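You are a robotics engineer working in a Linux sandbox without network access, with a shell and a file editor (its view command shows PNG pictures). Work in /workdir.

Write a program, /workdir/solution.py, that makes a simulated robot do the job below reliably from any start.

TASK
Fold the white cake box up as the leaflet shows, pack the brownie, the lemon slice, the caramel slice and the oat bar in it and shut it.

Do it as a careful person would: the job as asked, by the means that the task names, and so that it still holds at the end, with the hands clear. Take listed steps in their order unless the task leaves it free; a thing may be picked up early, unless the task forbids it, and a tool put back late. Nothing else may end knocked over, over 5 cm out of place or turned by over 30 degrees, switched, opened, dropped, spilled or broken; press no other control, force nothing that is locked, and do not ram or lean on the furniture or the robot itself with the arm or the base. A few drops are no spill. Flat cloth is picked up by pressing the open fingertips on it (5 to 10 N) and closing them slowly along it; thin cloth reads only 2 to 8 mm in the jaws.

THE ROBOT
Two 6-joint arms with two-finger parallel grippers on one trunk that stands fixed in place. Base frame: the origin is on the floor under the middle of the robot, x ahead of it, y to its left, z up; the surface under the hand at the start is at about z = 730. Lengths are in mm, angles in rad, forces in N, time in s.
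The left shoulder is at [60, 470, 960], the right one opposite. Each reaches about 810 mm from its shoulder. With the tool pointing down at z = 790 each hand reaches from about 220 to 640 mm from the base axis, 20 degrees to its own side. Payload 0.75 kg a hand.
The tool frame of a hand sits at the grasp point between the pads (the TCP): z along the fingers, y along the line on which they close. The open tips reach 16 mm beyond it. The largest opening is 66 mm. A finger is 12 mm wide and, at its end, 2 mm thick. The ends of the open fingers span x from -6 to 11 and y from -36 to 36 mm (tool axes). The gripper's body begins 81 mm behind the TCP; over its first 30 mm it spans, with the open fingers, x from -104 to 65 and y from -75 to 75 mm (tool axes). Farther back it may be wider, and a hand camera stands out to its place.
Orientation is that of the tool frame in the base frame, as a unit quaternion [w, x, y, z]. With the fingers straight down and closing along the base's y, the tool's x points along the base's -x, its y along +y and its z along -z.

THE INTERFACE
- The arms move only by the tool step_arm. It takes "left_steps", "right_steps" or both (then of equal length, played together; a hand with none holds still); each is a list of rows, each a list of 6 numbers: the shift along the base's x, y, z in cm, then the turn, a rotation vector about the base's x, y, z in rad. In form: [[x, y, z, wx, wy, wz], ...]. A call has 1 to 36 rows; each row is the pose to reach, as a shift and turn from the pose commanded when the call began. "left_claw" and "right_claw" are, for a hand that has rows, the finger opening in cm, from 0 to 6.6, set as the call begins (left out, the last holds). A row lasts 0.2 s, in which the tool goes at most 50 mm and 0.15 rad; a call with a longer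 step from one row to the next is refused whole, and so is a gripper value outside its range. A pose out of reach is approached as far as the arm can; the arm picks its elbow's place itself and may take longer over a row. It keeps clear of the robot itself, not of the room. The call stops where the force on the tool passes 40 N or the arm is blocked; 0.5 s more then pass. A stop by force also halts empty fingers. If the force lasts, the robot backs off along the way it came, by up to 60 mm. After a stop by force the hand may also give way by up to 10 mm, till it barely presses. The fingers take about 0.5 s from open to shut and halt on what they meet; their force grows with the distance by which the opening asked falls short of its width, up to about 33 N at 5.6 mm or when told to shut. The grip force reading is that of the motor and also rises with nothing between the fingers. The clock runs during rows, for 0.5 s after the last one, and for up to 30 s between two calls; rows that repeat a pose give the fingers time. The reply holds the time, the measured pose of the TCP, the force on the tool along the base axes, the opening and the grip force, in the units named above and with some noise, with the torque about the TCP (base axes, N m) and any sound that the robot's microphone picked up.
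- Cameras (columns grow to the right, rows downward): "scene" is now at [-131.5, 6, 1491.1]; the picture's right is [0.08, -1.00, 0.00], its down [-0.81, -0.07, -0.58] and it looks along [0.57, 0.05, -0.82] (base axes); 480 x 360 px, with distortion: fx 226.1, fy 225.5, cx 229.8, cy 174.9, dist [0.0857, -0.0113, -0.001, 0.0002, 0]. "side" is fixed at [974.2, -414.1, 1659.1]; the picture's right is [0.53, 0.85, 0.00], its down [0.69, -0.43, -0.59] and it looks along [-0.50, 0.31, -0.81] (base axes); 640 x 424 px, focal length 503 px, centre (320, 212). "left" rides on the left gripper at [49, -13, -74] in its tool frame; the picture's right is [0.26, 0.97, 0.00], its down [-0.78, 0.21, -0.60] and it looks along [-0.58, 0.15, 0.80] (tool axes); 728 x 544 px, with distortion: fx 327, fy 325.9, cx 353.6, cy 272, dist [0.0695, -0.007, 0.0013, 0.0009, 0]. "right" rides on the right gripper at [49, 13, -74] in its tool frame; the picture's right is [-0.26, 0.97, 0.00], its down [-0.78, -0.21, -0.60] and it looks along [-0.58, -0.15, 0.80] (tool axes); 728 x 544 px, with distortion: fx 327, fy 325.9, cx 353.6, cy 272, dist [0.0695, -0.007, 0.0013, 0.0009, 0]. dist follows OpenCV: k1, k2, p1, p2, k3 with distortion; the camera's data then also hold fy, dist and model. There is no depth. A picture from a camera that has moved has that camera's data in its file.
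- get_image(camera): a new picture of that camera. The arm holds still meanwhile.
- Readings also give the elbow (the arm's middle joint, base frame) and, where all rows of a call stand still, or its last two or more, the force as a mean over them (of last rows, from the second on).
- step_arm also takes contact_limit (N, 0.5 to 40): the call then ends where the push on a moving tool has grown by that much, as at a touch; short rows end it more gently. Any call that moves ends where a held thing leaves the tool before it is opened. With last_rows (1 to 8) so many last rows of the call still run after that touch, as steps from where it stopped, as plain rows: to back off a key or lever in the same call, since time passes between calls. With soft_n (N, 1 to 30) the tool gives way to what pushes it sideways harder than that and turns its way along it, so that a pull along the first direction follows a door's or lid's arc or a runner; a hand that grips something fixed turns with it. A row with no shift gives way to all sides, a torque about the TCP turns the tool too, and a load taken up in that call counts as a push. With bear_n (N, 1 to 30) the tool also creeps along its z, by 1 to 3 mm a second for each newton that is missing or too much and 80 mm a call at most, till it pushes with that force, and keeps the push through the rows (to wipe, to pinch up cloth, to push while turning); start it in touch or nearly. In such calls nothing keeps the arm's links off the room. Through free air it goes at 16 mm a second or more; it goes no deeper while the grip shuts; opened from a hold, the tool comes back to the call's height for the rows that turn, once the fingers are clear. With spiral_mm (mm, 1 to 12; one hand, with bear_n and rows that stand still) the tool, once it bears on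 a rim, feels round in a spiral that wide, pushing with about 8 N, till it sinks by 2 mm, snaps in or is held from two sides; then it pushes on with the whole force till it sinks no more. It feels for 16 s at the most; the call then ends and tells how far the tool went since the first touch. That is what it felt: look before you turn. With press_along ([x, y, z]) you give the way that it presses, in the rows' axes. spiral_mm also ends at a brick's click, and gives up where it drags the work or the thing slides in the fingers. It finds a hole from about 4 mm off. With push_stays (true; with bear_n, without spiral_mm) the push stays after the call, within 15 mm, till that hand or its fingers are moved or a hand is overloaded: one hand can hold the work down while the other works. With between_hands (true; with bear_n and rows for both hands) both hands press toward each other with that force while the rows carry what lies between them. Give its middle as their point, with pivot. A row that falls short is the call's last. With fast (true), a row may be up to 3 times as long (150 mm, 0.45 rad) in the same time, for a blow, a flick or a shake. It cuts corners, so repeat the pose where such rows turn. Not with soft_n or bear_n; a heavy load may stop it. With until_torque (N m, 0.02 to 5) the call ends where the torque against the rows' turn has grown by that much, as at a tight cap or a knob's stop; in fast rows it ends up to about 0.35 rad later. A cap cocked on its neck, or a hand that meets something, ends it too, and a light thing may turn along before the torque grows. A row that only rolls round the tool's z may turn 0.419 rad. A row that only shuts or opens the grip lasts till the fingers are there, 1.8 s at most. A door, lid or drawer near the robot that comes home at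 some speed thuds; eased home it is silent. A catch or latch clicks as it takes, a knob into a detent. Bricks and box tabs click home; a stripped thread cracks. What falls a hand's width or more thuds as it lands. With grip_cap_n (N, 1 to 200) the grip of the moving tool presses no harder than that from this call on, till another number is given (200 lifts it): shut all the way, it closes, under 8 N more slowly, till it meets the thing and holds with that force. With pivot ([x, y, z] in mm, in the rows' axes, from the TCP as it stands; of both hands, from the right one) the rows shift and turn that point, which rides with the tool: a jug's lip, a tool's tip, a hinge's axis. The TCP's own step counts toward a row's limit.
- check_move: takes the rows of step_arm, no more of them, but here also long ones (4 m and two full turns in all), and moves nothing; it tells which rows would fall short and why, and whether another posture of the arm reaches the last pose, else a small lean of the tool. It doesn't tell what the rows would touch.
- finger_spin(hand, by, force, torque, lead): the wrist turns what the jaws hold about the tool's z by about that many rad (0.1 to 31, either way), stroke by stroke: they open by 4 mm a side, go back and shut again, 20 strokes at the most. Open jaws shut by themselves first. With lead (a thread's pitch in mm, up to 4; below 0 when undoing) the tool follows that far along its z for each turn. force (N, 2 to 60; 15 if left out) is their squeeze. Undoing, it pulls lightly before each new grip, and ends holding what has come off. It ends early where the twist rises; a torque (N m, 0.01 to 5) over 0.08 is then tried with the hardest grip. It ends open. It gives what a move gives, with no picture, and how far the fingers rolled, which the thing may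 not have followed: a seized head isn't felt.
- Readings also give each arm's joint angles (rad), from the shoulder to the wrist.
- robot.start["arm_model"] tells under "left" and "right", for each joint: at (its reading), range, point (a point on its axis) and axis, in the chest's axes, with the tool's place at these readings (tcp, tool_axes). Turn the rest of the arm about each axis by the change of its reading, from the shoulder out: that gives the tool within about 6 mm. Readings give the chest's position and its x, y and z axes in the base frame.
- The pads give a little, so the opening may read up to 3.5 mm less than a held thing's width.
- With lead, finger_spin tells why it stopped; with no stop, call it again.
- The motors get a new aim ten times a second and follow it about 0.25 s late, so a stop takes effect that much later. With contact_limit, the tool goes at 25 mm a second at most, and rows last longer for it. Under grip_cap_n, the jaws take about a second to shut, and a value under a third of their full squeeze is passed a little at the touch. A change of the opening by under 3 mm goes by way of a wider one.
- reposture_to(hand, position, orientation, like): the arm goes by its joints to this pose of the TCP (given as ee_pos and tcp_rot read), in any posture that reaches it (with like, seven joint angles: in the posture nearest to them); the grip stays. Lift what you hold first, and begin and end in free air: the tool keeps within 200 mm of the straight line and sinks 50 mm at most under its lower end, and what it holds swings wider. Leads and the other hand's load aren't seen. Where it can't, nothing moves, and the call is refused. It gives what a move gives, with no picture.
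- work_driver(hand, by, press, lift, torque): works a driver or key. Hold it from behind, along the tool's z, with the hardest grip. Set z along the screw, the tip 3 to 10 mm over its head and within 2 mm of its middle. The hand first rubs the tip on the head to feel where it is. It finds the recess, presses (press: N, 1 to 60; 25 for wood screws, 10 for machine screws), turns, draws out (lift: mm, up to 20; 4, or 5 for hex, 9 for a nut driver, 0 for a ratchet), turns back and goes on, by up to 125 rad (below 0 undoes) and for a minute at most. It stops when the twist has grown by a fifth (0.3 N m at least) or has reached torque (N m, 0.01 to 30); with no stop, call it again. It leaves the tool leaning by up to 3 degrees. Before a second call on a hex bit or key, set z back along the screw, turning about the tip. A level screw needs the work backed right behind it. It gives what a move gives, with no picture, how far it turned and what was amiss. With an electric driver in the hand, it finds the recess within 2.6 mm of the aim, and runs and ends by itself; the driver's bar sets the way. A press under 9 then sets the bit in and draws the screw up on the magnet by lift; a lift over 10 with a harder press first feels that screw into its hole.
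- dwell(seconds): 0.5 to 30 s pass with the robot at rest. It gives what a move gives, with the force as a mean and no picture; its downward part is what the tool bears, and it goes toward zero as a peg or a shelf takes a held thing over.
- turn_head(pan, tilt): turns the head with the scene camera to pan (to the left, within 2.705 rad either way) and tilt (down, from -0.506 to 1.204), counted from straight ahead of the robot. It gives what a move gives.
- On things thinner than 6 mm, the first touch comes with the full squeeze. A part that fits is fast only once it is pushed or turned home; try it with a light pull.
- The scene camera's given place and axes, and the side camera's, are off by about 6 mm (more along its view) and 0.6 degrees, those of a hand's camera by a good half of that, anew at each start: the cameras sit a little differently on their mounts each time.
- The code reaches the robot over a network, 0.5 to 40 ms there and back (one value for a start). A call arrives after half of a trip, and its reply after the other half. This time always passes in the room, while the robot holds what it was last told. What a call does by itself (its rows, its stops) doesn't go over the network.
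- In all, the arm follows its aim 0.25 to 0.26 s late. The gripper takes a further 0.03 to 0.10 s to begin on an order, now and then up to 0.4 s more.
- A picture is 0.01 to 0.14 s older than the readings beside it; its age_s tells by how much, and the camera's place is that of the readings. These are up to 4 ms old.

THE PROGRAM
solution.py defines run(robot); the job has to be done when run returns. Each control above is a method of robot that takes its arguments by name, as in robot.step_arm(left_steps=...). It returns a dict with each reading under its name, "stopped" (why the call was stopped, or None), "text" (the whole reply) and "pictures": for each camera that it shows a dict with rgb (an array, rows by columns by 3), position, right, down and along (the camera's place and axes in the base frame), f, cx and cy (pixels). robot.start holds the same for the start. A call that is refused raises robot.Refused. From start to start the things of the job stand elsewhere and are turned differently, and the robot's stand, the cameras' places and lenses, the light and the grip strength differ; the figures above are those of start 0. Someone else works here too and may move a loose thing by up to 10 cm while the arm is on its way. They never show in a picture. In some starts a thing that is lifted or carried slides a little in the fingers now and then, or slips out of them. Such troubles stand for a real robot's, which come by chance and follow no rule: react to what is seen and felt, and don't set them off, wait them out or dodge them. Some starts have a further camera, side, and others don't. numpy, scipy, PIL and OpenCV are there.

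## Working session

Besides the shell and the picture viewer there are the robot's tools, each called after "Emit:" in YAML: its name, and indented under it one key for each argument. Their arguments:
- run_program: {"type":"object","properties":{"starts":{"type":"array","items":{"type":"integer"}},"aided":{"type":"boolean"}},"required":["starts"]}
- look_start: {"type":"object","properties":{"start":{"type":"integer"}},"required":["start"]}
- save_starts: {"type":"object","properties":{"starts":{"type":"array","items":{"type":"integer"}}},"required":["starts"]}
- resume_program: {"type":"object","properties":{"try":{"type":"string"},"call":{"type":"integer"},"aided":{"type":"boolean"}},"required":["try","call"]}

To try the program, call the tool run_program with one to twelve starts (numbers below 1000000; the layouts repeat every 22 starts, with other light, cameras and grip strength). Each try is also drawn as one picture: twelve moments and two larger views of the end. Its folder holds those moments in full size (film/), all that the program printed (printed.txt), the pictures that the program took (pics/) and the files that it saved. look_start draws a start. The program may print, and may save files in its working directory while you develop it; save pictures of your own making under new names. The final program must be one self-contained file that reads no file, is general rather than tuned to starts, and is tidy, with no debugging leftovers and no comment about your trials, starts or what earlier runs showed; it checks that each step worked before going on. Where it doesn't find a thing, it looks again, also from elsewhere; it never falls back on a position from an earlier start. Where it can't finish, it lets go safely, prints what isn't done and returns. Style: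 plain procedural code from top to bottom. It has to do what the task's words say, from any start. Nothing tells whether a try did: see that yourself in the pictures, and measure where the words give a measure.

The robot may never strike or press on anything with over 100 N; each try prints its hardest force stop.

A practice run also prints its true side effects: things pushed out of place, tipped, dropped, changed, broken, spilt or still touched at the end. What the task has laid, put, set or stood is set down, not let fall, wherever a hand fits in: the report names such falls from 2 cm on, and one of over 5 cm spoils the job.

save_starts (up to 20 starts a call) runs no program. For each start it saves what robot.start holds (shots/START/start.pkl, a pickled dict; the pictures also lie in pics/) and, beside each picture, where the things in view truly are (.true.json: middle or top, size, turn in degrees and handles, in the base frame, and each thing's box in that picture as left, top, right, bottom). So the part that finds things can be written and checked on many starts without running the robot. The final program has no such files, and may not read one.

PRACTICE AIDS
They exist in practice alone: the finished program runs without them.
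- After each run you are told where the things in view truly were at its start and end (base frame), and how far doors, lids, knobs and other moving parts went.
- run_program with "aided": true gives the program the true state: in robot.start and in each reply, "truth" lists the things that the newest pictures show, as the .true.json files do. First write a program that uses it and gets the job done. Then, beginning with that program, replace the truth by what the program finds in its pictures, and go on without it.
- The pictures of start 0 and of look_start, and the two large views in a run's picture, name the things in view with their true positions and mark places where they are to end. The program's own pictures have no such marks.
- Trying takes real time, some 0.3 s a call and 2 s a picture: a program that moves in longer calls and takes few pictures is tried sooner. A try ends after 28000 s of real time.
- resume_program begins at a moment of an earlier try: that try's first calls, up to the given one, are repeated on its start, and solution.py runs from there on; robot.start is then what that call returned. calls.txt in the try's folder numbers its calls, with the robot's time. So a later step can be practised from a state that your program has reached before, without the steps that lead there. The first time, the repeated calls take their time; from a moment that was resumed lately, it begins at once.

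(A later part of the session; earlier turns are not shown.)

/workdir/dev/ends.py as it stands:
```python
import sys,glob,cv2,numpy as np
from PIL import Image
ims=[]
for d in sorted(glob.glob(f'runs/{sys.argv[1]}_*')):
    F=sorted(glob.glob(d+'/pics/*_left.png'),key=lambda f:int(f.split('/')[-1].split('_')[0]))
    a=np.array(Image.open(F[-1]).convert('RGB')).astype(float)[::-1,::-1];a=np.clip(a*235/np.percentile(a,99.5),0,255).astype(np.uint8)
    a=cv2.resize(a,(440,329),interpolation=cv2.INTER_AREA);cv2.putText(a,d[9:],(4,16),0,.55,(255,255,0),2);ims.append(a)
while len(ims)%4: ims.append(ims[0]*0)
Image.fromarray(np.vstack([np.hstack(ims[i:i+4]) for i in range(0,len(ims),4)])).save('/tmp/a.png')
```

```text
truly, at the start (base frame, mm): white cake box middle [361.0, -170.0, 731.0], turned 178.0 degrees; brownie middle [424.0, 247.0, 746.0], turned -77.0 degrees; white cake box inside top [361.0, -172.0, 733.0], turned 178.0 degrees; lemon slice middle [494.0, 266.0, 744.0], turned -82.0 degrees; caramel slice middle [564.0, 280.0, 745.0], turned -84.0 degrees; oat bar middle [636.0, 285.0, 745.0], turned -78.0 degrees; chimney biscuit middle [468.0, 428.0, 766.0], turned -90.0 degrees; forked tree biscuit middle [516.0, 428.0, 776.0], turned -90.0 degrees; small steel tray middle [530.0, 269.0, 735.0], turned -80.0 degrees; forked tree biscuit middle [564.0, 428.0, 776.0], turned -90.0 degrees; white cake box right front ear middle [238.0, -54.0, 731.0], turned to -0.0 degrees (shut 90.0, open 0.0); white cake box front wall middle [365.0, -58.0, 731.0], turned to -0.0 degrees (shut 90.0, open 0.0); white cake box wall top middle [366.0, -29.0, 731.0], turned to -0.0 degrees (shut 90.0, open 0.0); white cake box right side middle [234.0, -166.0, 731.0], turned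 to 0.0 degrees (shut 90.0, open 0.0); white cake box inner wall middle [367.0, -1.0, 731.0], turned to -0.0 degrees (shut 90.0, open 0.0); snowman biscuit middle [516.0, 513.0, 775.0], turned -90.0 degrees
truly, at the end (base frame, mm): white cake box middle [380.0, -48.0, 731.0], turned 179.0 degrees; brownie middle [436.0, -6.0, 745.0], turned -90.0 degrees; white cake box inside top [380.0, -50.0, 733.0], turned 179.0 degrees; lemon slice middle [383.0, -16.0, 743.0], turned -90.0 degrees; caramel slice middle [382.0, -90.0, 744.0], turned -91.0 degrees; oat bar middle [329.0, -17.0, 744.0], turned -91.0 degrees; chimney biscuit middle [468.0, 428.0, 766.0], turned -90.0 degrees; forked tree biscuit middle [516.0, 428.0, 776.0], turned -90.0 degrees; fence biscuit middle [468.0, 513.0, 760.0], turned -90.0 degrees; snowman biscuit middle [516.0, 513.0, 775.0], turned -90.0 degrees; forked tree biscuit middle [564.0, 428.0, 776.0], turned -90.0 degrees; pointed tree biscuit middle [564.0, 513.0, 781.0], turned -90.0 degrees; fence biscuit middle [468.0, 598.0, 760.0], turned -90.0 degrees; small biscuit holder middle [540.0, 513.0, 739.0], turned -90.0 degrees; gingerbread man middle [516.0, 598.0, 774.0], turned -90.0 degrees; small steel tray middle [530.0, 269.0, 735.0], turned -80.0 degrees
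truly, parts that move: white cake box right front ear turns from 90 (shut) to 0 (open) degrees: -0 at the start, -28 to 145.8 on the way, 89.6 at the end; white cake box front wall turns from 90 (shut) to 0 (open) degrees: -0 at the start, -0.1 to 90.6 on the way, 89.4 at the end; white cake box wall top turns from 90 (shut) to 0 (open) degrees: -0 at the start, -0.5 to 91.9 on the way, 89.7 at the end; white cake box right side turns from 90 (shut) to 0 (open) degrees: 0 at the start, 0 to 148.2 on the way, 89.4 at the end; white cake box inner wall turns from 90 (shut) to 0 (open) degrees: -0 at the start, -0 to 130.2 on the way, 89.5 at the end; white cake box lid turns from 90 (shut) to 0 (open) degrees: 0 at the start, -2 to 92 on the way, 92 at the end; white cake box left lid wing turns from 90 (shut) to 0 (open) degrees: 0 at the start, 0 to 171.8 on the way, 90.8 at the end; white cake box lid flap turns from 90 (shut) to 0 (open) degrees: 0 at the start, 0 to 116.3 on the way, 88.2 at the end
The box is folded, packed and shut.

start 1041: the program ran to its end; ended at 1321 s after 476 calls; force stops 0; side effects: none; picture: runs/190_start1041/film.png
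truly, at the start (base frame, mm): white cake box middle [398.0, -101.0, 731.0], turned -169.0 degrees; brownie middle [562.0, 240.0, 746.0], turned 106.0 degrees; white cake box inside top [398.0, -103.0, 733.0], turned -169.0 degrees; lemon slice middle [494.0, 217.0, 744.0], turned 101.0 degrees; caramel slice middle [424.0, 198.0, 745.0], turned 99.0 degrees; oat bar middle [352.0, 189.0, 745.0], turned 105.0 degrees; white cake box right front ear middle [251.0, -16.0, 731.0], turned to -0.0 degrees (shut 90.0, open 0.0); white cake box right side middle [273.0, -126.0, 731.0], turned to 0.0 degrees (shut 90.0, open 0.0); white cake box front wall middle [375.0, 9.0, 731.0], turned to -0.0 degrees (shut 90.0, open 0.0); white cake box wall top middle [370.0, 37.0, 731.0], turned to -0.0 degrees (shut 90.0, open 0.0); white cake box inner wall middle [364.0, 65.0, 731.0], turned to -0.0 degrees (shut 90.0, open 0.0); white cake box right back ear middle [295.0, -236.0, 731.0], turned to 0.0 degrees (shut 90.0, open 0.0); white cake box back wall middle [420.0, -211.0, 731.0], turned to -0.0 degrees (shut 90.0, open 0.0); small steel tray middle [458.0, 211.0, 735.0], turned 103.0 degrees; white cake box left front ear middle [500.0, 35.0, 731.0], turned to -0.0 degrees (shut 90.0, open 0.0); white cake box left side middle [522.0, -76.0, 731.0], turned to 0.0 degrees (shut 90.0, open 0.0)
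truly, at the end (base frame, mm): white cake box middle [383.0, -44.0, 731.0], turned -180.0 degrees; brownie middle [330.0, -3.0, 745.0], turned 91.0 degrees; white cake box inside top [383.0, -46.0, 733.0], turned -180.0 degrees; lemon slice middle [332.0, -87.0, 743.0], turned 90.0 degrees; caramel slice middle [385.0, -7.0, 744.0], turned 90.0 degrees; oat bar middle [385.0, -80.0, 744.0], turned 90.0 degrees; chimney biscuit middle [518.0, 428.0, 766.0], turned -90.0 degrees; forked tree biscuit middle [566.0, 428.0, 776.0], turned -90.0 degrees; fence biscuit middle [518.0, 513.0, 760.0], turned -90.0 degrees; snowman biscuit middle [566.0, 513.0, 775.0], turned -90.0 degrees; forked tree biscuit middle [614.0, 428.0, 776.0], turned -90.0 degrees; fence biscuit middle [518.0, 598.0, 760.0], turned -90.0 degrees; small steel tray middle [458.0, 211.0, 735.0], turned 103.0 degrees; white cake box back wall middle [383.0, -131.0, 757.0], turned to 90.0 degrees (shut 90.0, open 0.0); pointed tree biscuit middle [614.0, 513.0, 781.0], turned -90.0 degrees; white cake box right back ear middle [310.0, -128.0, 757.0], turned to 89.6 degrees (shut 90.0, open 0.0)
truly, parts that move: white cake box right front ear turns from 90 (shut) to 0 (open) degrees: -0 at the start, -32.1 to 149.6 on the way, 89.6 at the end; white cake box right side turns from 90 (shut) to 0 (open) degrees: 0 at the start, 0 to 149.2 on the way, 89.4 at the end; white cake box front wall turns from 90 (shut) to 0 (open) degrees: -0 at the start, -0.4 to 90.6 on the way, 89.4 at the end; white cake box wall top turns from 90 (shut) to 0 (open) degrees: -0 at the start, -0.6 to 90.9 on the way, 89.1 at the end; white cake box inner wall turns from 90 (shut) to 0 (open) degrees: -0 at the start,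 -0 to 134.5 on the way, 90.1 at the end; white cake box right back ear turns from 90 (shut) to 0 (open) degrees: 0 at the start, -32.5 to 149.6 on the way, 89.6 at the end; white cake box back wall turns from 90 (shut) to 0 (open) degrees: -0 at the start, -1.4 to 90.5 on the way, 90 at the end; white cake box left front ear turns from 90 (shut) to 0 (open) degrees: -0 at the start, -29.6 to 147.9 on the way, 89.6 at the end
The box is folded, packed and shut.

start 1042: the program ran to its end; ended at 1350 s after 482 calls; force stops 0; side effects: none; picture: runs/190_start1042/film.png
truly, at the start (base frame, mm): white cake box middle [343.0, -67.0, 731.0], turned -163.0 degrees; brownie middle [534.0, 229.0, 746.0], turned 98.0 degrees; white cake box inside top [343.0, -69.0, 733.0], turned -163.0 degrees; lemon slice middle [463.0, 215.0, 744.0], turned 93.0 degrees; caramel slice middle [391.0, 206.0, 745.0], turned 91.0 degrees; oat bar middle [319.0, 206.0, 745.0], turned 97.0 degrees; chimney biscuit middle [468.0, 478.0, 766.0], turned -90.0 degrees; forked tree biscuit middle [516.0, 478.0, 776.0], turned -90.0 degrees; forked tree biscuit middle [564.0, 478.0, 776.0], turned -90.0 degrees; white cake box front wall middle [310.0, 40.0, 731.0], turned to -0.0 degrees (shut 90.0, open 0.0); small steel tray middle [426.0, 215.0, 735.0], turned 95.0 degrees; white cake box left side middle [465.0, -30.0, 731.0], turned to 0.0 degrees (shut 90.0, open 0.0); white cake box back wall middle [376.0, -174.0, 731.0], turned to -0.0 degrees (shut 90.0, open 0.0); white cake box wall top middle [302.0, 68.0, 731.0], turned to -0.0 degrees (shut 90.0, open 0.0); white cake box right side middle [221.0, -104.0, 731.0], turned to 0.0 degrees (shut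 90.0, open 0.0); snowman biscuit middle [516.0, 563.0, 775.0], turned -90.0 degrees
truly, at the end (base frame, mm): white cake box middle [384.0, -45.0, 731.0], turned 180.0 degrees; brownie middle [332.0, 0.0, 745.0], turned 90.0 degrees; white cake box inside top [384.0, -47.0, 733.0], turned 180.0 degrees; lemon slice middle [332.0, -83.0, 743.0], turned 90.0 degrees; caramel slice middle [388.0, -85.0, 744.0], turned 90.0 degrees; oat bar middle [440.0, -17.0, 744.0], turned 91.0 degrees; chimney biscuit middle [468.0, 478.0, 766.0], turned -90.0 degrees; forked tree biscuit middle [516.0, 478.0, 776.0], turned -90.0 degrees; forked tree biscuit middle [564.0, 478.0, 776.0], turned -90.0 degrees; fence biscuit middle [468.0, 563.0, 760.0], turned -90.0 degrees; snowman biscuit middle [516.0, 563.0, 775.0], turned -90.0 degrees; pointed tree biscuit middle [564.0, 563.0, 781.0], turned -90.0 degrees; small steel tray middle [427.0, 215.0, 735.0], turned 95.0 degrees; white cake box back wall middle [383.0, -132.0, 757.0], turned to 89.9 degrees (shut 90.0, open 0.0); small biscuit holder middle [540.0, 563.0, 739.0], turned -90.0 degrees; white cake box left back ear middle [457.0, -129.0, 757.0], turned to 89.6 degrees (shut 90.0, open 0.0)
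truly, parts that move: white cake box front wall turns from 90 (shut) to 0 (open) degrees: -0 at the start, -0.1 to 90.6 on the way, 89.4 at the end; white cake box left side turns from 90 (shut) to 0 (open) degrees: 0 at the start, 0 to 149.8 on the way, 89.4 at the end; white cake box back wall turns from 90 (shut) to 0 (open) degrees: -0 at the start, -1.5 to 90.5 on the way, 89.9 at the end; white cake box wall top turns from 90 (shut) to 0 (open) degrees: -0 at the start, -0.3 to 91.4 on the way, 89.5 at the end; white cake box right side turns from 90 (shut) to 0 (open) degrees: 0 at the start, 0 to 148.3 on the way, 89.4 at the end; white cake box left front ear turns from 90 (shut) to 0 (open) degrees: -0 at the start, -33.5 to 149.3 on the way, 89.6 at the end; white cake box inner wall turns from 90 (shut) to 0 (open) degrees: -0 at the start, -0 to 135.1 on the way, 89.7 at the end; white cake box lid flap turns from 90 (shut) to 0 (open) degrees: 0 at the start, 0 to 117.9 on the way, 88.4 at the end
The box is folded, packed and shut.

start 1043: the program ran to its end; ended at 1299 s after 453 calls; force stops 0; side effects: none; picture: runs/190_start1043/film.png
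truly, at the start (base frame, mm): white cake box middle [414.0, -52.0, 731.0], turned -152.0 degrees; brownie middle [322.0, 229.0, 746.0], turned -72.0 degrees; white cake box inside top [415.0, -53.0, 733.0], turned -152.0 degrees; lemon slice middle [389.0, 255.0, 744.0], turned -77.0 degrees; caramel slice middle [458.0, 275.0, 745.0], turned -79.0 degrees; oat bar middle [529.0, 288.0, 745.0], turned -73.0 degrees; chimney biscuit middle [468.0, 428.0, 766.0], turned -90.0 degrees; forked tree biscuit middle [516.0, 428.0, 776.0], turned -90.0 degrees; forked tree biscuit middle [564.0, 428.0, 776.0], turned -90.0 degrees; snowman biscuit middle [516.0, 513.0, 775.0], turned -90.0 degrees; fence biscuit middle [468.0, 513.0, 760.0], turned -90.0 degrees; small steel tray middle [425.0, 261.0, 735.0], turned -75.0 degrees; white cake box right front ear middle [249.0, -12.0, 731.0], turned to -0.0 degrees (shut 90.0, open 0.0); pointed tree biscuit middle [564.0, 513.0, 781.0], turned -90.0 degrees; white cake box front wall middle [361.0, 47.0, 731.0], turned to -0.0 degrees (shut 90.0, open 0.0); white cake box right side middle [302.0, -111.0, 731.0], turned to 0.0 degrees (shut 90.0, open 0.0)
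truly, at the end (base frame, mm): white cake box middle [382.0, -48.0, 731.0], turned 179.0 degrees; brownie middle [330.0, -94.0, 745.0], turned -91.0 degrees; white cake box inside top [382.0, -50.0, 733.0], turned 179.0 degrees; lemon slice middle [387.0, -14.0, 743.0], turned -91.0 degrees; caramel slice middle [387.0, -88.0, 744.0], turned -90.0 degrees; oat bar middle [333.0, -20.0, 744.0], turned -90.0 degrees; chimney biscuit middle [468.0, 428.0, 766.0], turned -90.0 degrees; forked tree biscuit middle [516.0, 428.0, 776.0], turned -90.0 degrees; fence biscuit middle [468.0, 513.0, 760.0], turned -90.0 degrees; snowman biscuit middle [516.0, 513.0, 775.0], turned -90.0 degrees; forked tree biscuit middle [564.0, 428.0, 776.0], turned -90.0 degrees; small steel tray middle [425.0, 261.0, 735.0], turned -75.0 degrees; pointed tree biscuit middle [564.0, 513.0, 781.0], turned -90.0 degrees; fence biscuit middle [468.0, 598.0, 760.0], turned -90.0 degrees; small biscuit holder middle [540.0, 513.0, 739.0], turned -90.0 degrees; gingerbread man middle [516.0, 598.0, 774.0], turned -90.0 degrees
truly, parts that move: white cake box right front ear turns from 90 (shut) to 0 (open) degrees: -0 at the start, -30.3 to 148.4 on the way, 89.6 at the end; white cake box front wall turns from 90 (shut) to 0 (open) degrees: -0 at the start, -0.2 to 90.6 on the way, 89.4 at the end; white cake box right side turns from 90 (shut) to 0 (open) degrees: 0 at the start, 0 to 148.8 on the way, 89.4 at the end; white cake box right lid wing turns from 90 (shut) to 0 (open) degrees: 0 at the start, 0 to 161.8 on the way, 91.1 at the end; white cake box inner wall turns from 90 (shut) to 0 (open) degrees: -0 at the start, -0 to 133.1 on the way, 89.8 at the end; white cake box wall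 top turns from 90 (shut) to 0 (open) degrees: -0 at the start, -0.3 to 91 on the way, 89.4 at the end; white cake box left front ear turns from 90 (shut) to 0 (open) degrees: -0 at the start, -28.3 to 148.6 on the way, 89.6 at the end; white cake box left side turns from 90 (shut) to 0 (open) degrees: 0 at the start, 0 to 148.4 on the way, 89.4 at the end
The box is folded, packed and shut.

start 1044: the program ran to its end; ended at 1314 s after 468 calls; force stops 0; side effects: none; picture: runs/190_start1044/film.png
truly, at the start (base frame, mm): white cake box middle [402.0, -186.0, 731.0], turned -163.0 degrees; brownie middle [299.0, 357.0, 746.0], turned -163.0 degrees; white cake box inside top [403.0, -188.0, 733.0], turned -163.0 degrees; lemon slice middle [323.0, 289.0, 744.0], turned -168.0 degrees; caramel slice middle [342.0, 219.0, 745.0], turned -170.0 degrees; oat bar middle [353.0, 148.0, 745.0], turned -164.0 degrees; white cake box front wall middle [369.0, -79.0, 731.0], turned to -0.0 degrees (shut 90.0, open 0.0); white cake box wall top middle [360.0, -51.0, 731.0], turned to -0.0 degrees (shut 90.0, open 0.0); small steel tray middle [329.0, 253.0, 735.0], turned -166.0 degrees; white cake box inner wall middle [352.0, -24.0, 731.0], turned to -0.0 degrees (shut 90.0, open 0.0); white cake box right front ear middle [247.0, -116.0, 731.0], turned to -0.0 degrees (shut 90.0, open 0.0); white cake box right side middle [281.0, -224.0, 731.0], turned to 0.0 degrees (shut 90.0, open 0.0); white cake box left front ear middle [490.0, -41.0, 731.0], turned to -0.0 degrees (shut 90.0, open 0.0); white cake box left side middle [524.0, -148.0, 731.0], turned to 0.0 degrees (shut 90.0, open 0.0); chimney biscuit middle [468.0, 428.0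, 766.0], turned -90.0 degrees; white cake box back wall middle [436.0, -293.0, 731.0], turned to -0.0 degrees (shut 90.0, open 0.0)
truly, at the end (base frame, mm): white cake box middle [388.0, -50.0, 731.0], turned 179.0 degrees; brownie middle [443.0, -7.0, 745.0], turned 89.0 degrees; white cake box inside top [388.0, -51.0, 733.0], turned 179.0 degrees; lemon slice middle [390.0, -10.0, 743.0], turned 90.0 degrees; caramel slice middle [391.0, -92.0, 744.0], turned 90.0 degrees; oat bar middle [337.0, -21.0, 744.0], turned 89.0 degrees; chimney biscuit middle [468.0, 428.0, 766.0], turned -90.0 degrees; forked tree biscuit middle [516.0, 428.0, 776.0], turned -90.0 degrees; fence biscuit middle [468.0, 513.0, 760.0], turned -90.0 degrees; snowman biscuit middle [516.0, 513.0, 775.0], turned -90.0 degrees; forked tree biscuit middle [564.0, 428.0, 776.0], turned -90.0 degrees; pointed tree biscuit middle [564.0, 513.0, 781.0], turned -90.0 degrees; small steel tray middle [329.0, 253.0, 735.0], turned -166.0 degrees; fence biscuit middle [468.0, 598.0, 760.0], turned -90.0 degrees; small biscuit holder middle [540.0, 513.0, 739.0], turned -90.0 degrees; gingerbread man middle [516.0, 598.0, 774.0], turned -90.0 degrees
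truly, parts that move: white cake box front wall turns from 90 (shut) to 0 (open) degrees: -0 at the start, -0.1 to 90.6 on the way, 89.4 at the end; white cake box wall top turns from 90 (shut) to 0 (open) degrees: -0 at the start, -0.5 to 92.6 on the way, 90.4 at the end; white cake box inner wall turns from 90 (shut) to 0 (open) degrees: -0 at the start, -0 to 133.8 on the way, 88.8 at the end; white cake box right front ear turns from 90 (shut) to 0 (open) degrees: -0 at the start, -27.8 to 146.4 on the way, 89.6 at the end; white cake box right side turns from 90 (shut) to 0 (open) degrees: 0 at the start, 0 to 148.2 on the way, 89.5 at the end; white cake box left front ear turns from 90 (shut) to 0 (open) degrees: -0 at the start, -42.7 to 146.3 on the way, 89.6 at the end; white cake box left side turns from 90 (shut) to 0 (open) degrees: 0 at the start, 0 to 152.3 on the way, 89.5 at the end; white cake box back wall turns from 90 (shut) to 0 (open) degrees: -0 at the start, -1.7 to 90.5 on the way, 89.6 at the end
The box is folded, packed and shut.
```

```bash
cd /workdir && cmp solution.py final_v2.py && echo same && python3 dev/ends.py 190; ls runs | tail -25; wc solution.py
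```

```text
same
188_start349
188_start350
188_start351
189_start1023
189_start1024
189_start1025
189_start1026
189_start1027
189_start1028
189_start1029
189_start1030
189_start1031
189_start1032
189_start1033
190_start1034
190_start1035
190_start1036
190_start1037
190_start1038
190_start1039
190_start1040
190_start1041
190_start1042
190_start1043
190_start1044
 1732 11415 84389 solution.py
```

View /tmp/a.png

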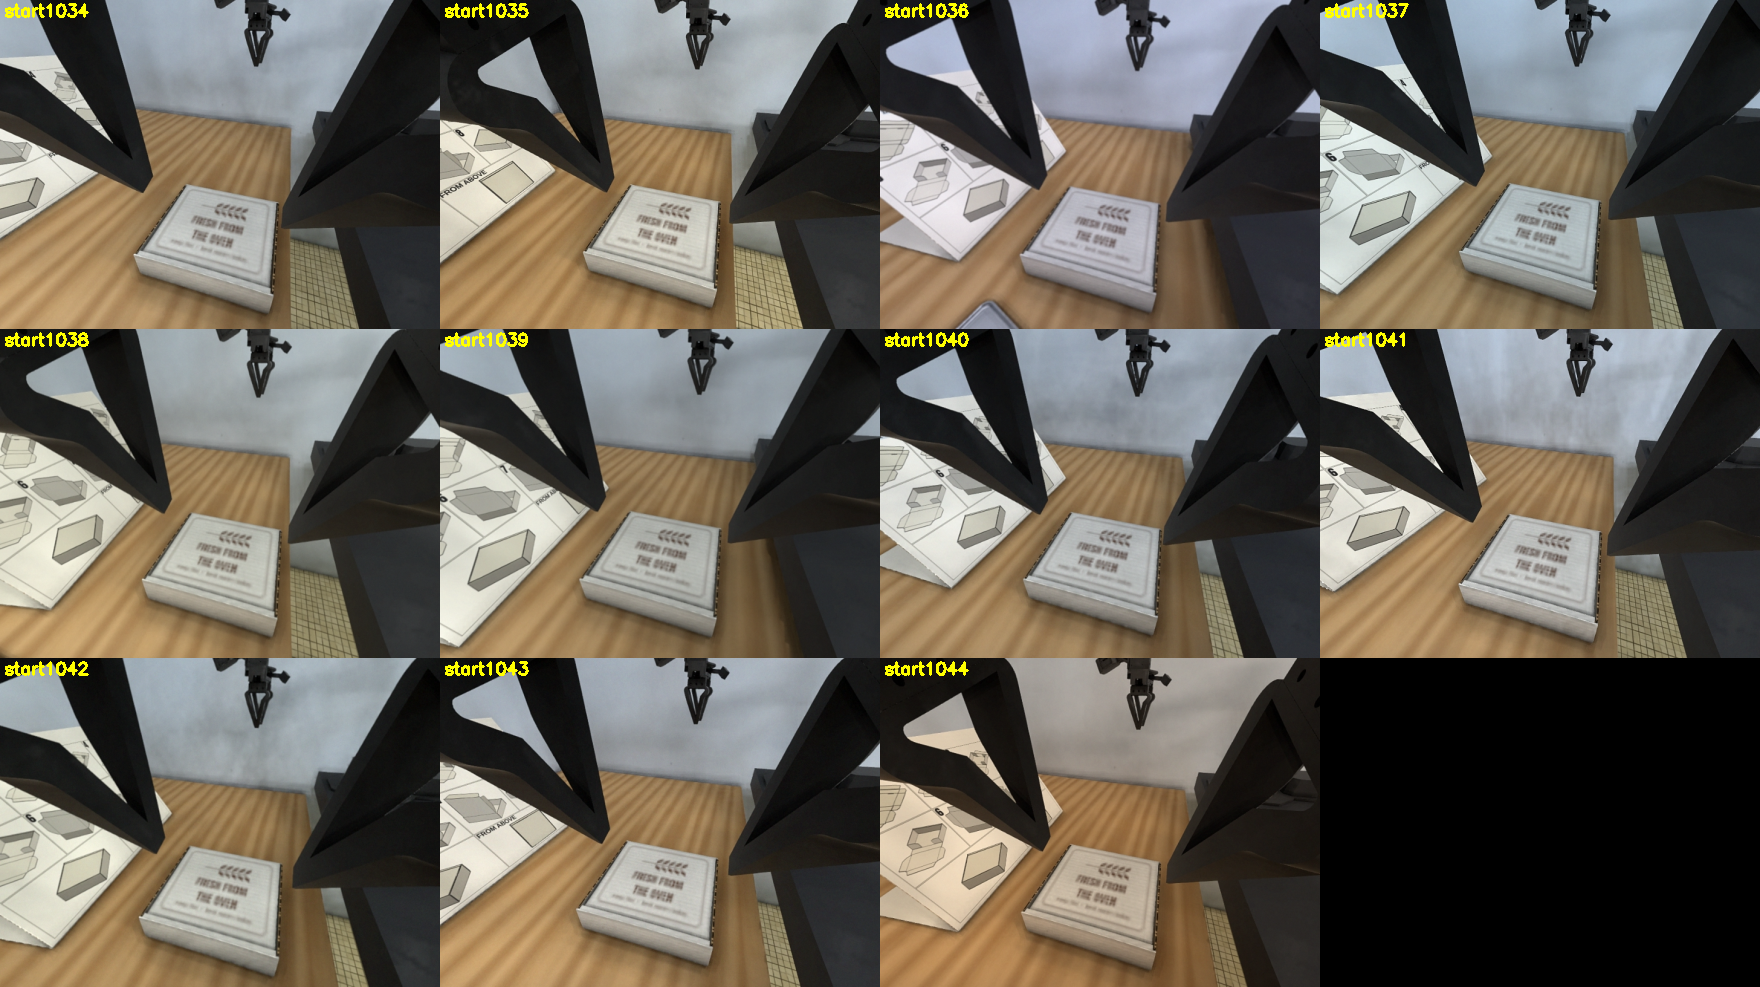

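```bash
cd /workdir && for d in runs/189_* runs/190_*; do echo "$d calls=$(wc -l < $d/calls.txt) :: $(cat $d/printed.txt | tr '\n' '|' | cut -c1-200)"; done; ls runs/190_start1034; sed -n 1,8p runs/190_start1034/calls.txt | cut -c1-300; grep -il -E "slip|left the|leaves|thud" runs/189_*/calls.txt runs/190_*/calls.txt
```

```text
runs/189_start1023 calls=491 :: The box is folded, packed and shut.|
runs/189_start1024 calls=444 :: The box is folded, packed and shut.|
runs/189_start1025 calls=457 :: The box is folded, packed and shut.|
runs/189_start1026 calls=416 :: The box is folded, packed and shut.|
runs/189_start1027 calls=502 :: The box is folded, packed and shut.|
runs/189_start1028 calls=461 :: The box is folded, packed and shut.|
runs/189_start1029 calls=457 :: The box is folded, packed and shut.|
runs/189_start1030 calls=458 :: The box is folded, packed and shut.|
runs/189_start1031 calls=449 :: The box is folded, packed and shut.|
runs/189_start1032 calls=452 :: The box is folded, packed and shut.|
runs/189_start1033 calls=450 :: The box is folded, packed and shut.|
runs/190_start1034 calls=448 :: The box is folded, packed and shut.|
runs/190_start1035 calls=466 :: The box is folded, packed and shut.|
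runs/190_start1036 calls=432 :: The box is folded, packed and shut.|
runs/190_start1037 calls=454 :: The box is folded, packed and shut.|
runs/190_start1038 calls=462 :: The box is folded, packed and shut.|
runs/190_start1039 calls=458 :: The box is folded, packed and shut.|
runs/190_start1040 calls=449 :: The box is folded, packed and shut.|
runs/190_start1041 calls=476 :: The box is folded, packed and shut.|
runs/190_start1042 calls=482 :: The box is folded, packed and shut.|
runs/190_start1043 calls=453 :: The box is folded, packed and shut.|
runs/190_start1044 calls=468 :: The box is folded, packed and shut.|
calls.txt
film
film.png
pics
printed.txt
solution.py
1 1.3 s reposture_to
2 2.9 s reposture_to
3 4.0 s turn_head
4 4.0 s get_image
5 10.4 s step_arm
6 10.4 s get_image
7 14.9 s step_arm
8 14.9 s get_image
```

```bash
cd /workdir && grep -n -E "open\(|imwrite|imread|np\.load|pickle|truth|\.save\(|DEBUG|dbg|start ?[0-9]|trial|earlier run" solution.py; grep -n "print(" solution.py; grep -n "^import\|^from" solution.py; python3 -m pyflakes solution.py 2>&1 | head
```

```text
555:        trials, unlike = [], []
557:            trial = np.where(np.arange(len(box)) == INDEX[name], fold, guess)
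558:            gain = np.dot(support(views, trial, panels, 4.0), (1, -0.35)) - surprise(trial, guess)
559:            trials.append((score + gain, trial))
560:        trials.sort(key=lambda trial: -trial[0])
561:        for score, trial in trials:
562:            if len(unlike) < 3 and all(abs(trial - other).max() > 11 * DEG for _, other in unlike):
563:                unlike.append((score, trial))
564:        best = trials[:6] + unlike[1:]
1729:        print("The box is folded, packed and shut.")
1731:        print(f"Not finished: {trouble}. Not done: {', '.join(words for _, words in steps)}.")
6:import itertools
7:import re
9:import cv2
10:import numpy as np
11:from scipy.ndimage import gaussian_filter, map_coordinates
12:from scipy.spatial.transform import Rotation
python3.13: No module named pyflakes
```

```bash
cd /workdir && ls src; grep -n "^def " solution.py | sed -n 60,140p; f=$(grep -l "def pack" src/*.py); echo $f; cat $f | head -260
```

```text
a_arm.py
b_see.py
c_cal.py
d_cake.py
e_work.py
f_fold.py
g_pack.py
h_run.py
761:def calibrate(robot):
804:def cake_edges(view, size, poses):
821:def fit_cake(view, size, pose):
829:def find_cake(view, name, near, radius, enough):
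861:def confirm_cake(view, name, pose, radius):
872:def angle(name):
877:def expect(angles):
882:def pointing(along, across):
889:def slanted(toward_x, toward_y, across):
894:def at(point, tool, push=(0, 0, 0), finger=0.0):
904:def headroom():
909:def aside():
914:def hold(robot, hand, point, tool, force):
922:def rise(robot, height, hands=HANDS):
926:def let_go(robot):
945:def attempt(robot, action, *arguments):
957:def believe(views, guesses, moved):
968:def look_round(robot, moved):
987:def look(robot, hand, pose, moved):
994:def lane():
999:def place_for(side):
1004:def beside_tray():
1009:def lies_at(place, within):
1013:def pressing(hand, spot, height, push=(0, 0, 0)):
1025:def drag_blank(robot, place):
1043:def carry_box(robot, place):
1056:def bring_box(robot, place, within):
1087:def hinge(name, station):
1096:def prise(robot, name, station, turn):
1132:def sweep(robot, name, station, end, force):
1152:def fold_panel(robot, name, place, holder):
1174:def fold_walls(robot):
1181:def push_ear(robot, side, pusher, start, end):
1203:def fold_ears(robot):
1218:def hold_base(robot):
1222:def crease_front(robot):
1241:def roll_front(robot):
1260:def tabs_clicked():
1264:def lock_front(robot):
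1286:def hold_front(robot):
1290:def seat_front(robot):
1300:def fold_front(robot):
1331:def raise_lid(robot):
1350:def fold_lid(robot):
1361:def fold_back(robot):
1380:def obstacles(cakes):
1388:def clearance(points, blocks):
1392:def hand_outline(point, tool, opening):
1399:def grasp_pose(spot, heading, lean, tilt=0.0):
1409:def reach_cost(point, tool):
1415:def choose_place(name, heading, lean, width, packed):
1429:def choose_grasp(name, pose, others, packed):
1448:def view_from_above(robot, spot, height, roll):
1456:def seek_cake(robot, name):
1472:def carrying_way(start, end, heading, lean, tilt):
1484:def set_jaws(robot, **orders):
1492:def distance_out(spot):
1496:def slide_cake(robot, name, pose, others):
1515:def move_cake(robot, name, pose, others, packed):
1553:def restore_box(robot):
1562:def view_into_box(robot, point, tool):
1574:def cakes_in_box(robot):
1589:def overhang(name, pose):
1595:def pack(robot):
1618:def ray(fold):
1623:def behind(back, lid, gap=0, down=0, onward=0, beyond=0, opening=66, farthest=145):
1634:def before(y, z, lean, force=0):
1639:def flap_point(lid, flap, reach):
1644:def at_edge(lid, flap, lean, force=0):
1649:def on_flap(lid, flap, reach, lean, force):
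1654:def tuck_flap(robot):
1673:def press_lid(robot):
1680:def lower_lid(robot):
1699:def shut(robot):
1716:def run(robot):
src/g_pack.py
# ---------------------------------------------------------------- packing

# The forces (N) with which the fingers meet a cake, stroke it and hold it. All but the oat bar are soft.
TOUCH, STROKE = 1, 3
GRIP = {name: 11 if name == "oat bar" else 5 for name in CAKES}


def obstacles(cakes):
    """The walls and these cakes as blocks: the foot's middle, the turn, and half length, half width and height."""
    walls = [((0, 83), (104, 6, 54)), ((-101.6, 0), (2, 88, 53)), ((101.6, 0), (2, 88, 53)),
             ((-72, -84), (30, 2, 51)), ((72, -84), (30, 2, 51))]
    return ([(at((*spot, 0), DOWN)[0], BOX[0], size) for spot, size in walls]
            + [(vec(*pose[:2], CAKE_FLOOR), pose[2], CAKES[name][0] / (2, 2, 1)) for name, pose in cakes.items()])


def clearance(points, blocks):
    return min((abs((points - foot) @ rot_z(turn)) - size).max(axis=1).min() for foot, turn, size in blocks)


def hand_outline(point, tool, opening):
    """Points on the outside of the fingers and the camera."""
    fingers = [(x * (6 + 0.22 * up), y * (opening / 2 + 2 + 0.35 * up), -up)
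               for x in (1, -1) for y in (1, -1) for up in range(0, 61, 10)]
    return point + np.array(fingers + [(x, y, -77) for x in (40, 62) for y in (-40, 0, 40)]) @ tool.T


def grasp_pose(spot, heading, lean, tilt=0.0):
    """The left hand round a cake, leaning along it and tilted across it (degrees).

    A hand that leans far takes the cake short of its middle.
    """
    tool = rot_z(heading) @ rot(EX * tilt * DEG) @ tool_frame(0, lean, 0)
    short = rot_z(heading) @ EX * np.interp(lean, (27, 36), (0, 6))
    return vec(*(spot[:2] + 6 * tool[:2, 2]), CAKE_FLOOR + 5.5 + abs(tool[2]) @ (7, 20, 0)) - short, tool


def reach_cost(point, tool):
    """A cost that rises as the left elbow straightens and as the shoulder nears its stop."""
    shoulder = inverse("left", point, tool)[1] - ARM["left"]["offset"][1]
    return 3 * max(stretch("left", point, tool) - 584, 0) + (100 * max(shoulder - 1.15, 0)) ** 2


def choose_place(name, heading, lean, width, packed):
    """The cost and the spot of the best of six places in the box for a cake that is held so."""
    size = CAKES[name][0]
    length = size[0] + size[1] - width
    rim = np.array([(x * width, y * length, 5) for x in (-0.5, 0, 0.5) for y in (-0.5, -0.2, 0.2, 0.5)])
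    choices = []
    for x, y in itertools.product((-50, 4, 56), (65 - length / 2, length / 2 - 74)):
        spot = at((x, y, 0), DOWN)[0]
        pose = grasp_pose(spot, heading, lean)
        points = np.r_[hand_outline(*pose, width + 8), spot + rim @ rot_z(-BOX[0])]
        choices.append((reach_cost(*pose) - 8 * min(clearance(points, obstacles(packed)), 6), *spot))
    return min(choices)[0], min(choices)[1:]


def choose_grasp(name, pose, others, packed):
    """How to hold a cake (heading, lean, tilt), the width that is gripped, the room round it, and where it goes."""
    blocks, choices = obstacles(others), []
    for across, lean in itertools.product((0, 1), range(0, 40, 3)):
        width = CAKES[name][0][1 - across]
        if width > 56:
            continue
        place_cost, spot = choose_place(name, BOX[0] - np.pi / 2, lean, width, packed)
        for heading, tilt in itertools.product(pose[2] + (across + vec(0, 2)) * np.pi / 2, range(-16, 17, 2)):
            point, tool = grasp_pose(pose, heading, lean, tilt)
            q = inverse("left", point, tool)
            if 0.3 < q[4] < 2.1 and abs(q[5]) < 2.6:
                room = min(clearance(hand_outline(point, tool, width), blocks), 20)
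                cost = (place_cost + reach_cost(point, tool) + (abs(tilt) + 6) * (1 + 2 * across)
                        + 0.4 * lean + 5 * abs(q[5]) - 5 * min(room, 12) + max(250 - (point - 150 * tool[:, 2])[0], 0))
                choices.append((cost, (heading, lean, tilt), width, room, spot))
    return min(choices)[1:]


def view_from_above(robot, spot, height, roll):
    """A steep view of a spot of the table from the left hand's camera."""
    away = vec(*spot[:2], 0) - SHOULDER["left"] * vec(1, 1, 0)
    point = vec(*spot[:2], TABLE + height) - unit(away) * max(np.linalg.norm(away) - 530, 15)
    travel(robot, {"left": (point, tool_frame(np.arctan2(away[1], away[0]) / DEG, 0, roll))}, 110, {"left": 66})
    return take(robot, "left")


def seek_cake(robot, name):
    """Finds a cake and those next to it: where it was last seen, or else between the tray and the box."""
    spot, tray = ROOM[name], ROOM["tray"].mean(axis=0)
    for height, roll, onward in ((130, 0, 0), (180, 0, 0.5), (130, 35, 0), (130, -70, 0.9), (200, 0, 0), (150, 70, 0)):
        view = view_from_above(robot, spot, height, roll)
        pose = find_cake(view, name, spot, 110, 0.75)
        if pose is not None:
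            others = {other: find_cake(view, other, pose, 90, 0.6) for other in CAKES if other != name}
            return pose, {other: seen for other, seen in others.items() if seen is not None}
        travel(robot, {"left": parked("left")})
        middle = tray + onward * (BOX[-2:] - tray)
        spot = find_cake(take(robot, "scene"), name, middle, 190, 0.4)
        spot = middle if spot is None else spot
    raise GiveUp("the " + name + " is not to be seen")


def carrying_way(start, end, heading, lean, tilt):
    """The poses that take a cake from one spot to another: low, but over the other cakes and the walls."""
    bearings = [np.arctan2(spot[1] - SHOULDER["left"][1], spot[0] - SHOULDER["left"][0]) for spot in (start, end)]
    headings = bearings + wrap(vec(heading, BOX[0] - np.pi / 2) - bearings)
    way = []
    for x, y, turn, slant in np.linspace((*start[:2], headings[0], tilt), (*end[:2], headings[1], 0), 16):
        point, tool = grasp_pose((x, y), turn, lean, slant)
        outside = (abs(vec(x - BOX[-2], y - BOX[-1], 0) @ rot_z(BOX[0])) - (104, 88, 0)).max()
        way.append((point + EZ * np.interp(outside, (60, 90), (70, 36)), tool))
    return way


def set_jaws(robot, **orders):
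    """Works the left fingers while the arm stays quite still."""
    reply = robot.step_arm(left_steps=[[0] * 6] * 8, **orders)
    read(reply)
    if reply["stopped"]:
        halted(HANDS)


def distance_out(spot):
    return np.linalg.norm(spot[:2] - SHOULDER["left"][:2])


def slide_cake(robot, name, pose, others):
    """Strokes a cake a little toward free room and better reach with the left fingertips.

    The stroke is shorter than the cake is wide, since a finger that slid off its edge would flip it.
    """
    def cost(shift):
        return max(distance_out(foot + shift) - 630, 0) - 2 * min(clearance(foot + shift + rim, obstacles(others)), 15)

    size, foot = CAKES[name][0], vec(*pose[:2], CAKE_FLOOR)
    rim = np.array(list(itertools.product((-0.5, 0, 0.5), (-0.5, 0, 0.5), [0]))) * size @ rot_z(-pose[2])
    shift = min((rot_z(turn * DEG) @ EX * 12 for turn in range(0, 360, 15)), key=cost)
    away, lean = foot - SHOULDER["left"], np.interp(distance_out(foot), (550, 700), (0, 43))
    top, tool = foot + (size[2] + 2) * EZ, tool_frame(np.arctan2(away[1], away[0]) / DEG, lean, 85)
    travel(robot, {"left": (top - shift + 12 * EZ, tool)}, 75, {"left": 0})
    move(robot, {"left": [(top + way * shift, tool, vec(0, 0, -force, 0, 0, 0))
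                          for way, force in ((-1, 0), (-1, STROKE), (1, STROKE), (1, 0))]}, 4)
    rise(robot, 90, ["left"])


def move_cake(robot, name, pose, others, packed):
    """Picks a cake up with the left hand and sets it down in the box, unless it has to be slid first or has been moved."""
    for back, radius in (((10, 0, -80), 14), ((0, 0, -40), 5)):
        grasp, width, room, spot = choose_grasp(name, pose, others, packed)
        point, tool = grasp_pose(pose, *grasp)
        if room < 2 or reach_cost(point, tool) > 20:
            slide_cake(robot, name, pose, others)
            return
        travel(robot, {"left": (point + tool @ back, tool)}, claws={"left": 66})
        pose = confirm_cake(take(robot, "left"), name, pose, radius)
        if pose is None:
            return
        ROOM[name] = pose
    point, tool = grasp_pose(pose, *grasp)
    move(robot, {"left": [(point - 34 * tool[:, 2], tool)] * 2 + [(point, tool)] * 2}, 8,
         {"left": min(66, width + 1.5 * max(room, 5))})
    move(robot, {"left": [(point, tool)] * 4}, claws={"left": width + 6}, grip_cap_n=STROKE)
    set_jaws(robot, left_claw=0, grip_cap_n=TOUCH)
    set_jaws(robot, grip_cap_n=GRIP[name])
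    goal = grasp_pose(spot, BOX[0] - np.pi / 2, grasp[1])
    goal = vec(*goal[0][:2], pose_of("left")[0][2] + 2.5), goal[1]
    way = carrying_way(pose, spot, *grasp)
    try:
        for stage, step in ((way[:1], 10), (way[1:], 25), ([goal] * 3, 10)):
            move(robot, {"left": stage}, step, carrying=True)
            if ARM["left"]["width"] < 14:
                raise Stopped("the " + name + " is not in the fingers")
    except Stopped:
        read(robot.dwell(seconds=2))
        if ARM["left"]["width"] >= 14:
            reached = np.argmin([np.linalg.norm(stop[0] - pose_of("left")[0]) for stop in way])
            move(robot, {"left": way[reached::-1] + [(point, tool)] * 2}, 12)
        raise
    ROOM[name] = vec(*spot)
    set_jaws(robot, left_claw=(width + 8) / 10)
    move(robot, {"left": [raised(goal, 90)]}, 12, grip_cap_n=200)


def restore_box(robot):
    """Slides the open box back beside the tray if it has been shoved away; tells whether it had been."""
    if lies_at(beside_tray(), 28):
        return False
    bring_box(robot, beside_tray(), 15)
    travel(robot, {"right": parked("right")}, headroom())
    return True


def view_into_box(robot, point, tool):
    """A view of the open box from the left hand, once the box lies in its place."""
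    for _ in range(4):
        travel(robot, {"left": at(point, tool)}, 110, {"left": 66})
        view = take(robot, "left")
        if not believe([view], [BOX], {}):
            look_round(robot, {})
        elif not restore_box(robot):
            break
    return view


def cakes_in_box(robot):
    """Gives the poses of the cakes in the box; it looks a second time if one that was put there doesn't show."""
    inside = {}
    for eye in (((-20, 35, 130), slanted(3, -7, EX)), ((-10, 0, 130), slanted(10, -12, EY))):
        view = view_into_box(robot, *eye)
        for name in CAKES:
            pose = find_cake(view, name, BOX[-2:], 100, 0.55)
            if pose is not None and overhang(name, pose) < 25 and all(np.linalg.norm((pose - other)[:2]) > 20
                                                                      for other in inside.values()):
                inside.setdefault(name, pose)
        if all(name in inside or np.linalg.norm(ROOM[name][:2] - BOX[-2:]) > 100 for name in CAKES):
            break
    return inside


def overhang(name, pose):
    """How far a cake reaches out of the part of the box's floor that the wings and the flap leave free."""
    middle = vec(*(pose[:2] - BOX[-2:]), 0) @ rot_z(BOX[0]) + 6 * EY
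    return (abs(middle) + abs(rot_z(pose[2] - BOX[0])) @ CAKES[name][0] / 2 - (93, 78, 99)).max()


def pack(robot):
    """Packs the cakes, the farthest first, until a look into the box shows all four."""
    travel(robot, {hand: parked(hand) for hand in HANDS}, 130)
    scene = take(robot, "scene")
    for name in CAKES:
        pose = find_cake(scene, name, ROOM["tray"].mean(axis=0), 190, 0.4)
        ROOM[name] = ROOM["tray"].mean(axis=0) if pose is None else pose
    tried = []
    for _ in range(24):
        inside = cakes_in_box(robot)
        missing = [name for name in CAKES if name not in inside or overhang(name, inside[name]) > 0]
        if not missing:
            return
        ROOM.update(inside)
        name = min(missing, key=lambda key: (tried.count(key) // 3, key not in inside, -distance_out(ROOM[key])))
        tried.append(name)
        inside.pop(name, None)
        attempt(robot, move_cake, name, *seek_cake(robot, name), inside)
    raise GiveUp("not packed: " + ", ".join(missing))
```

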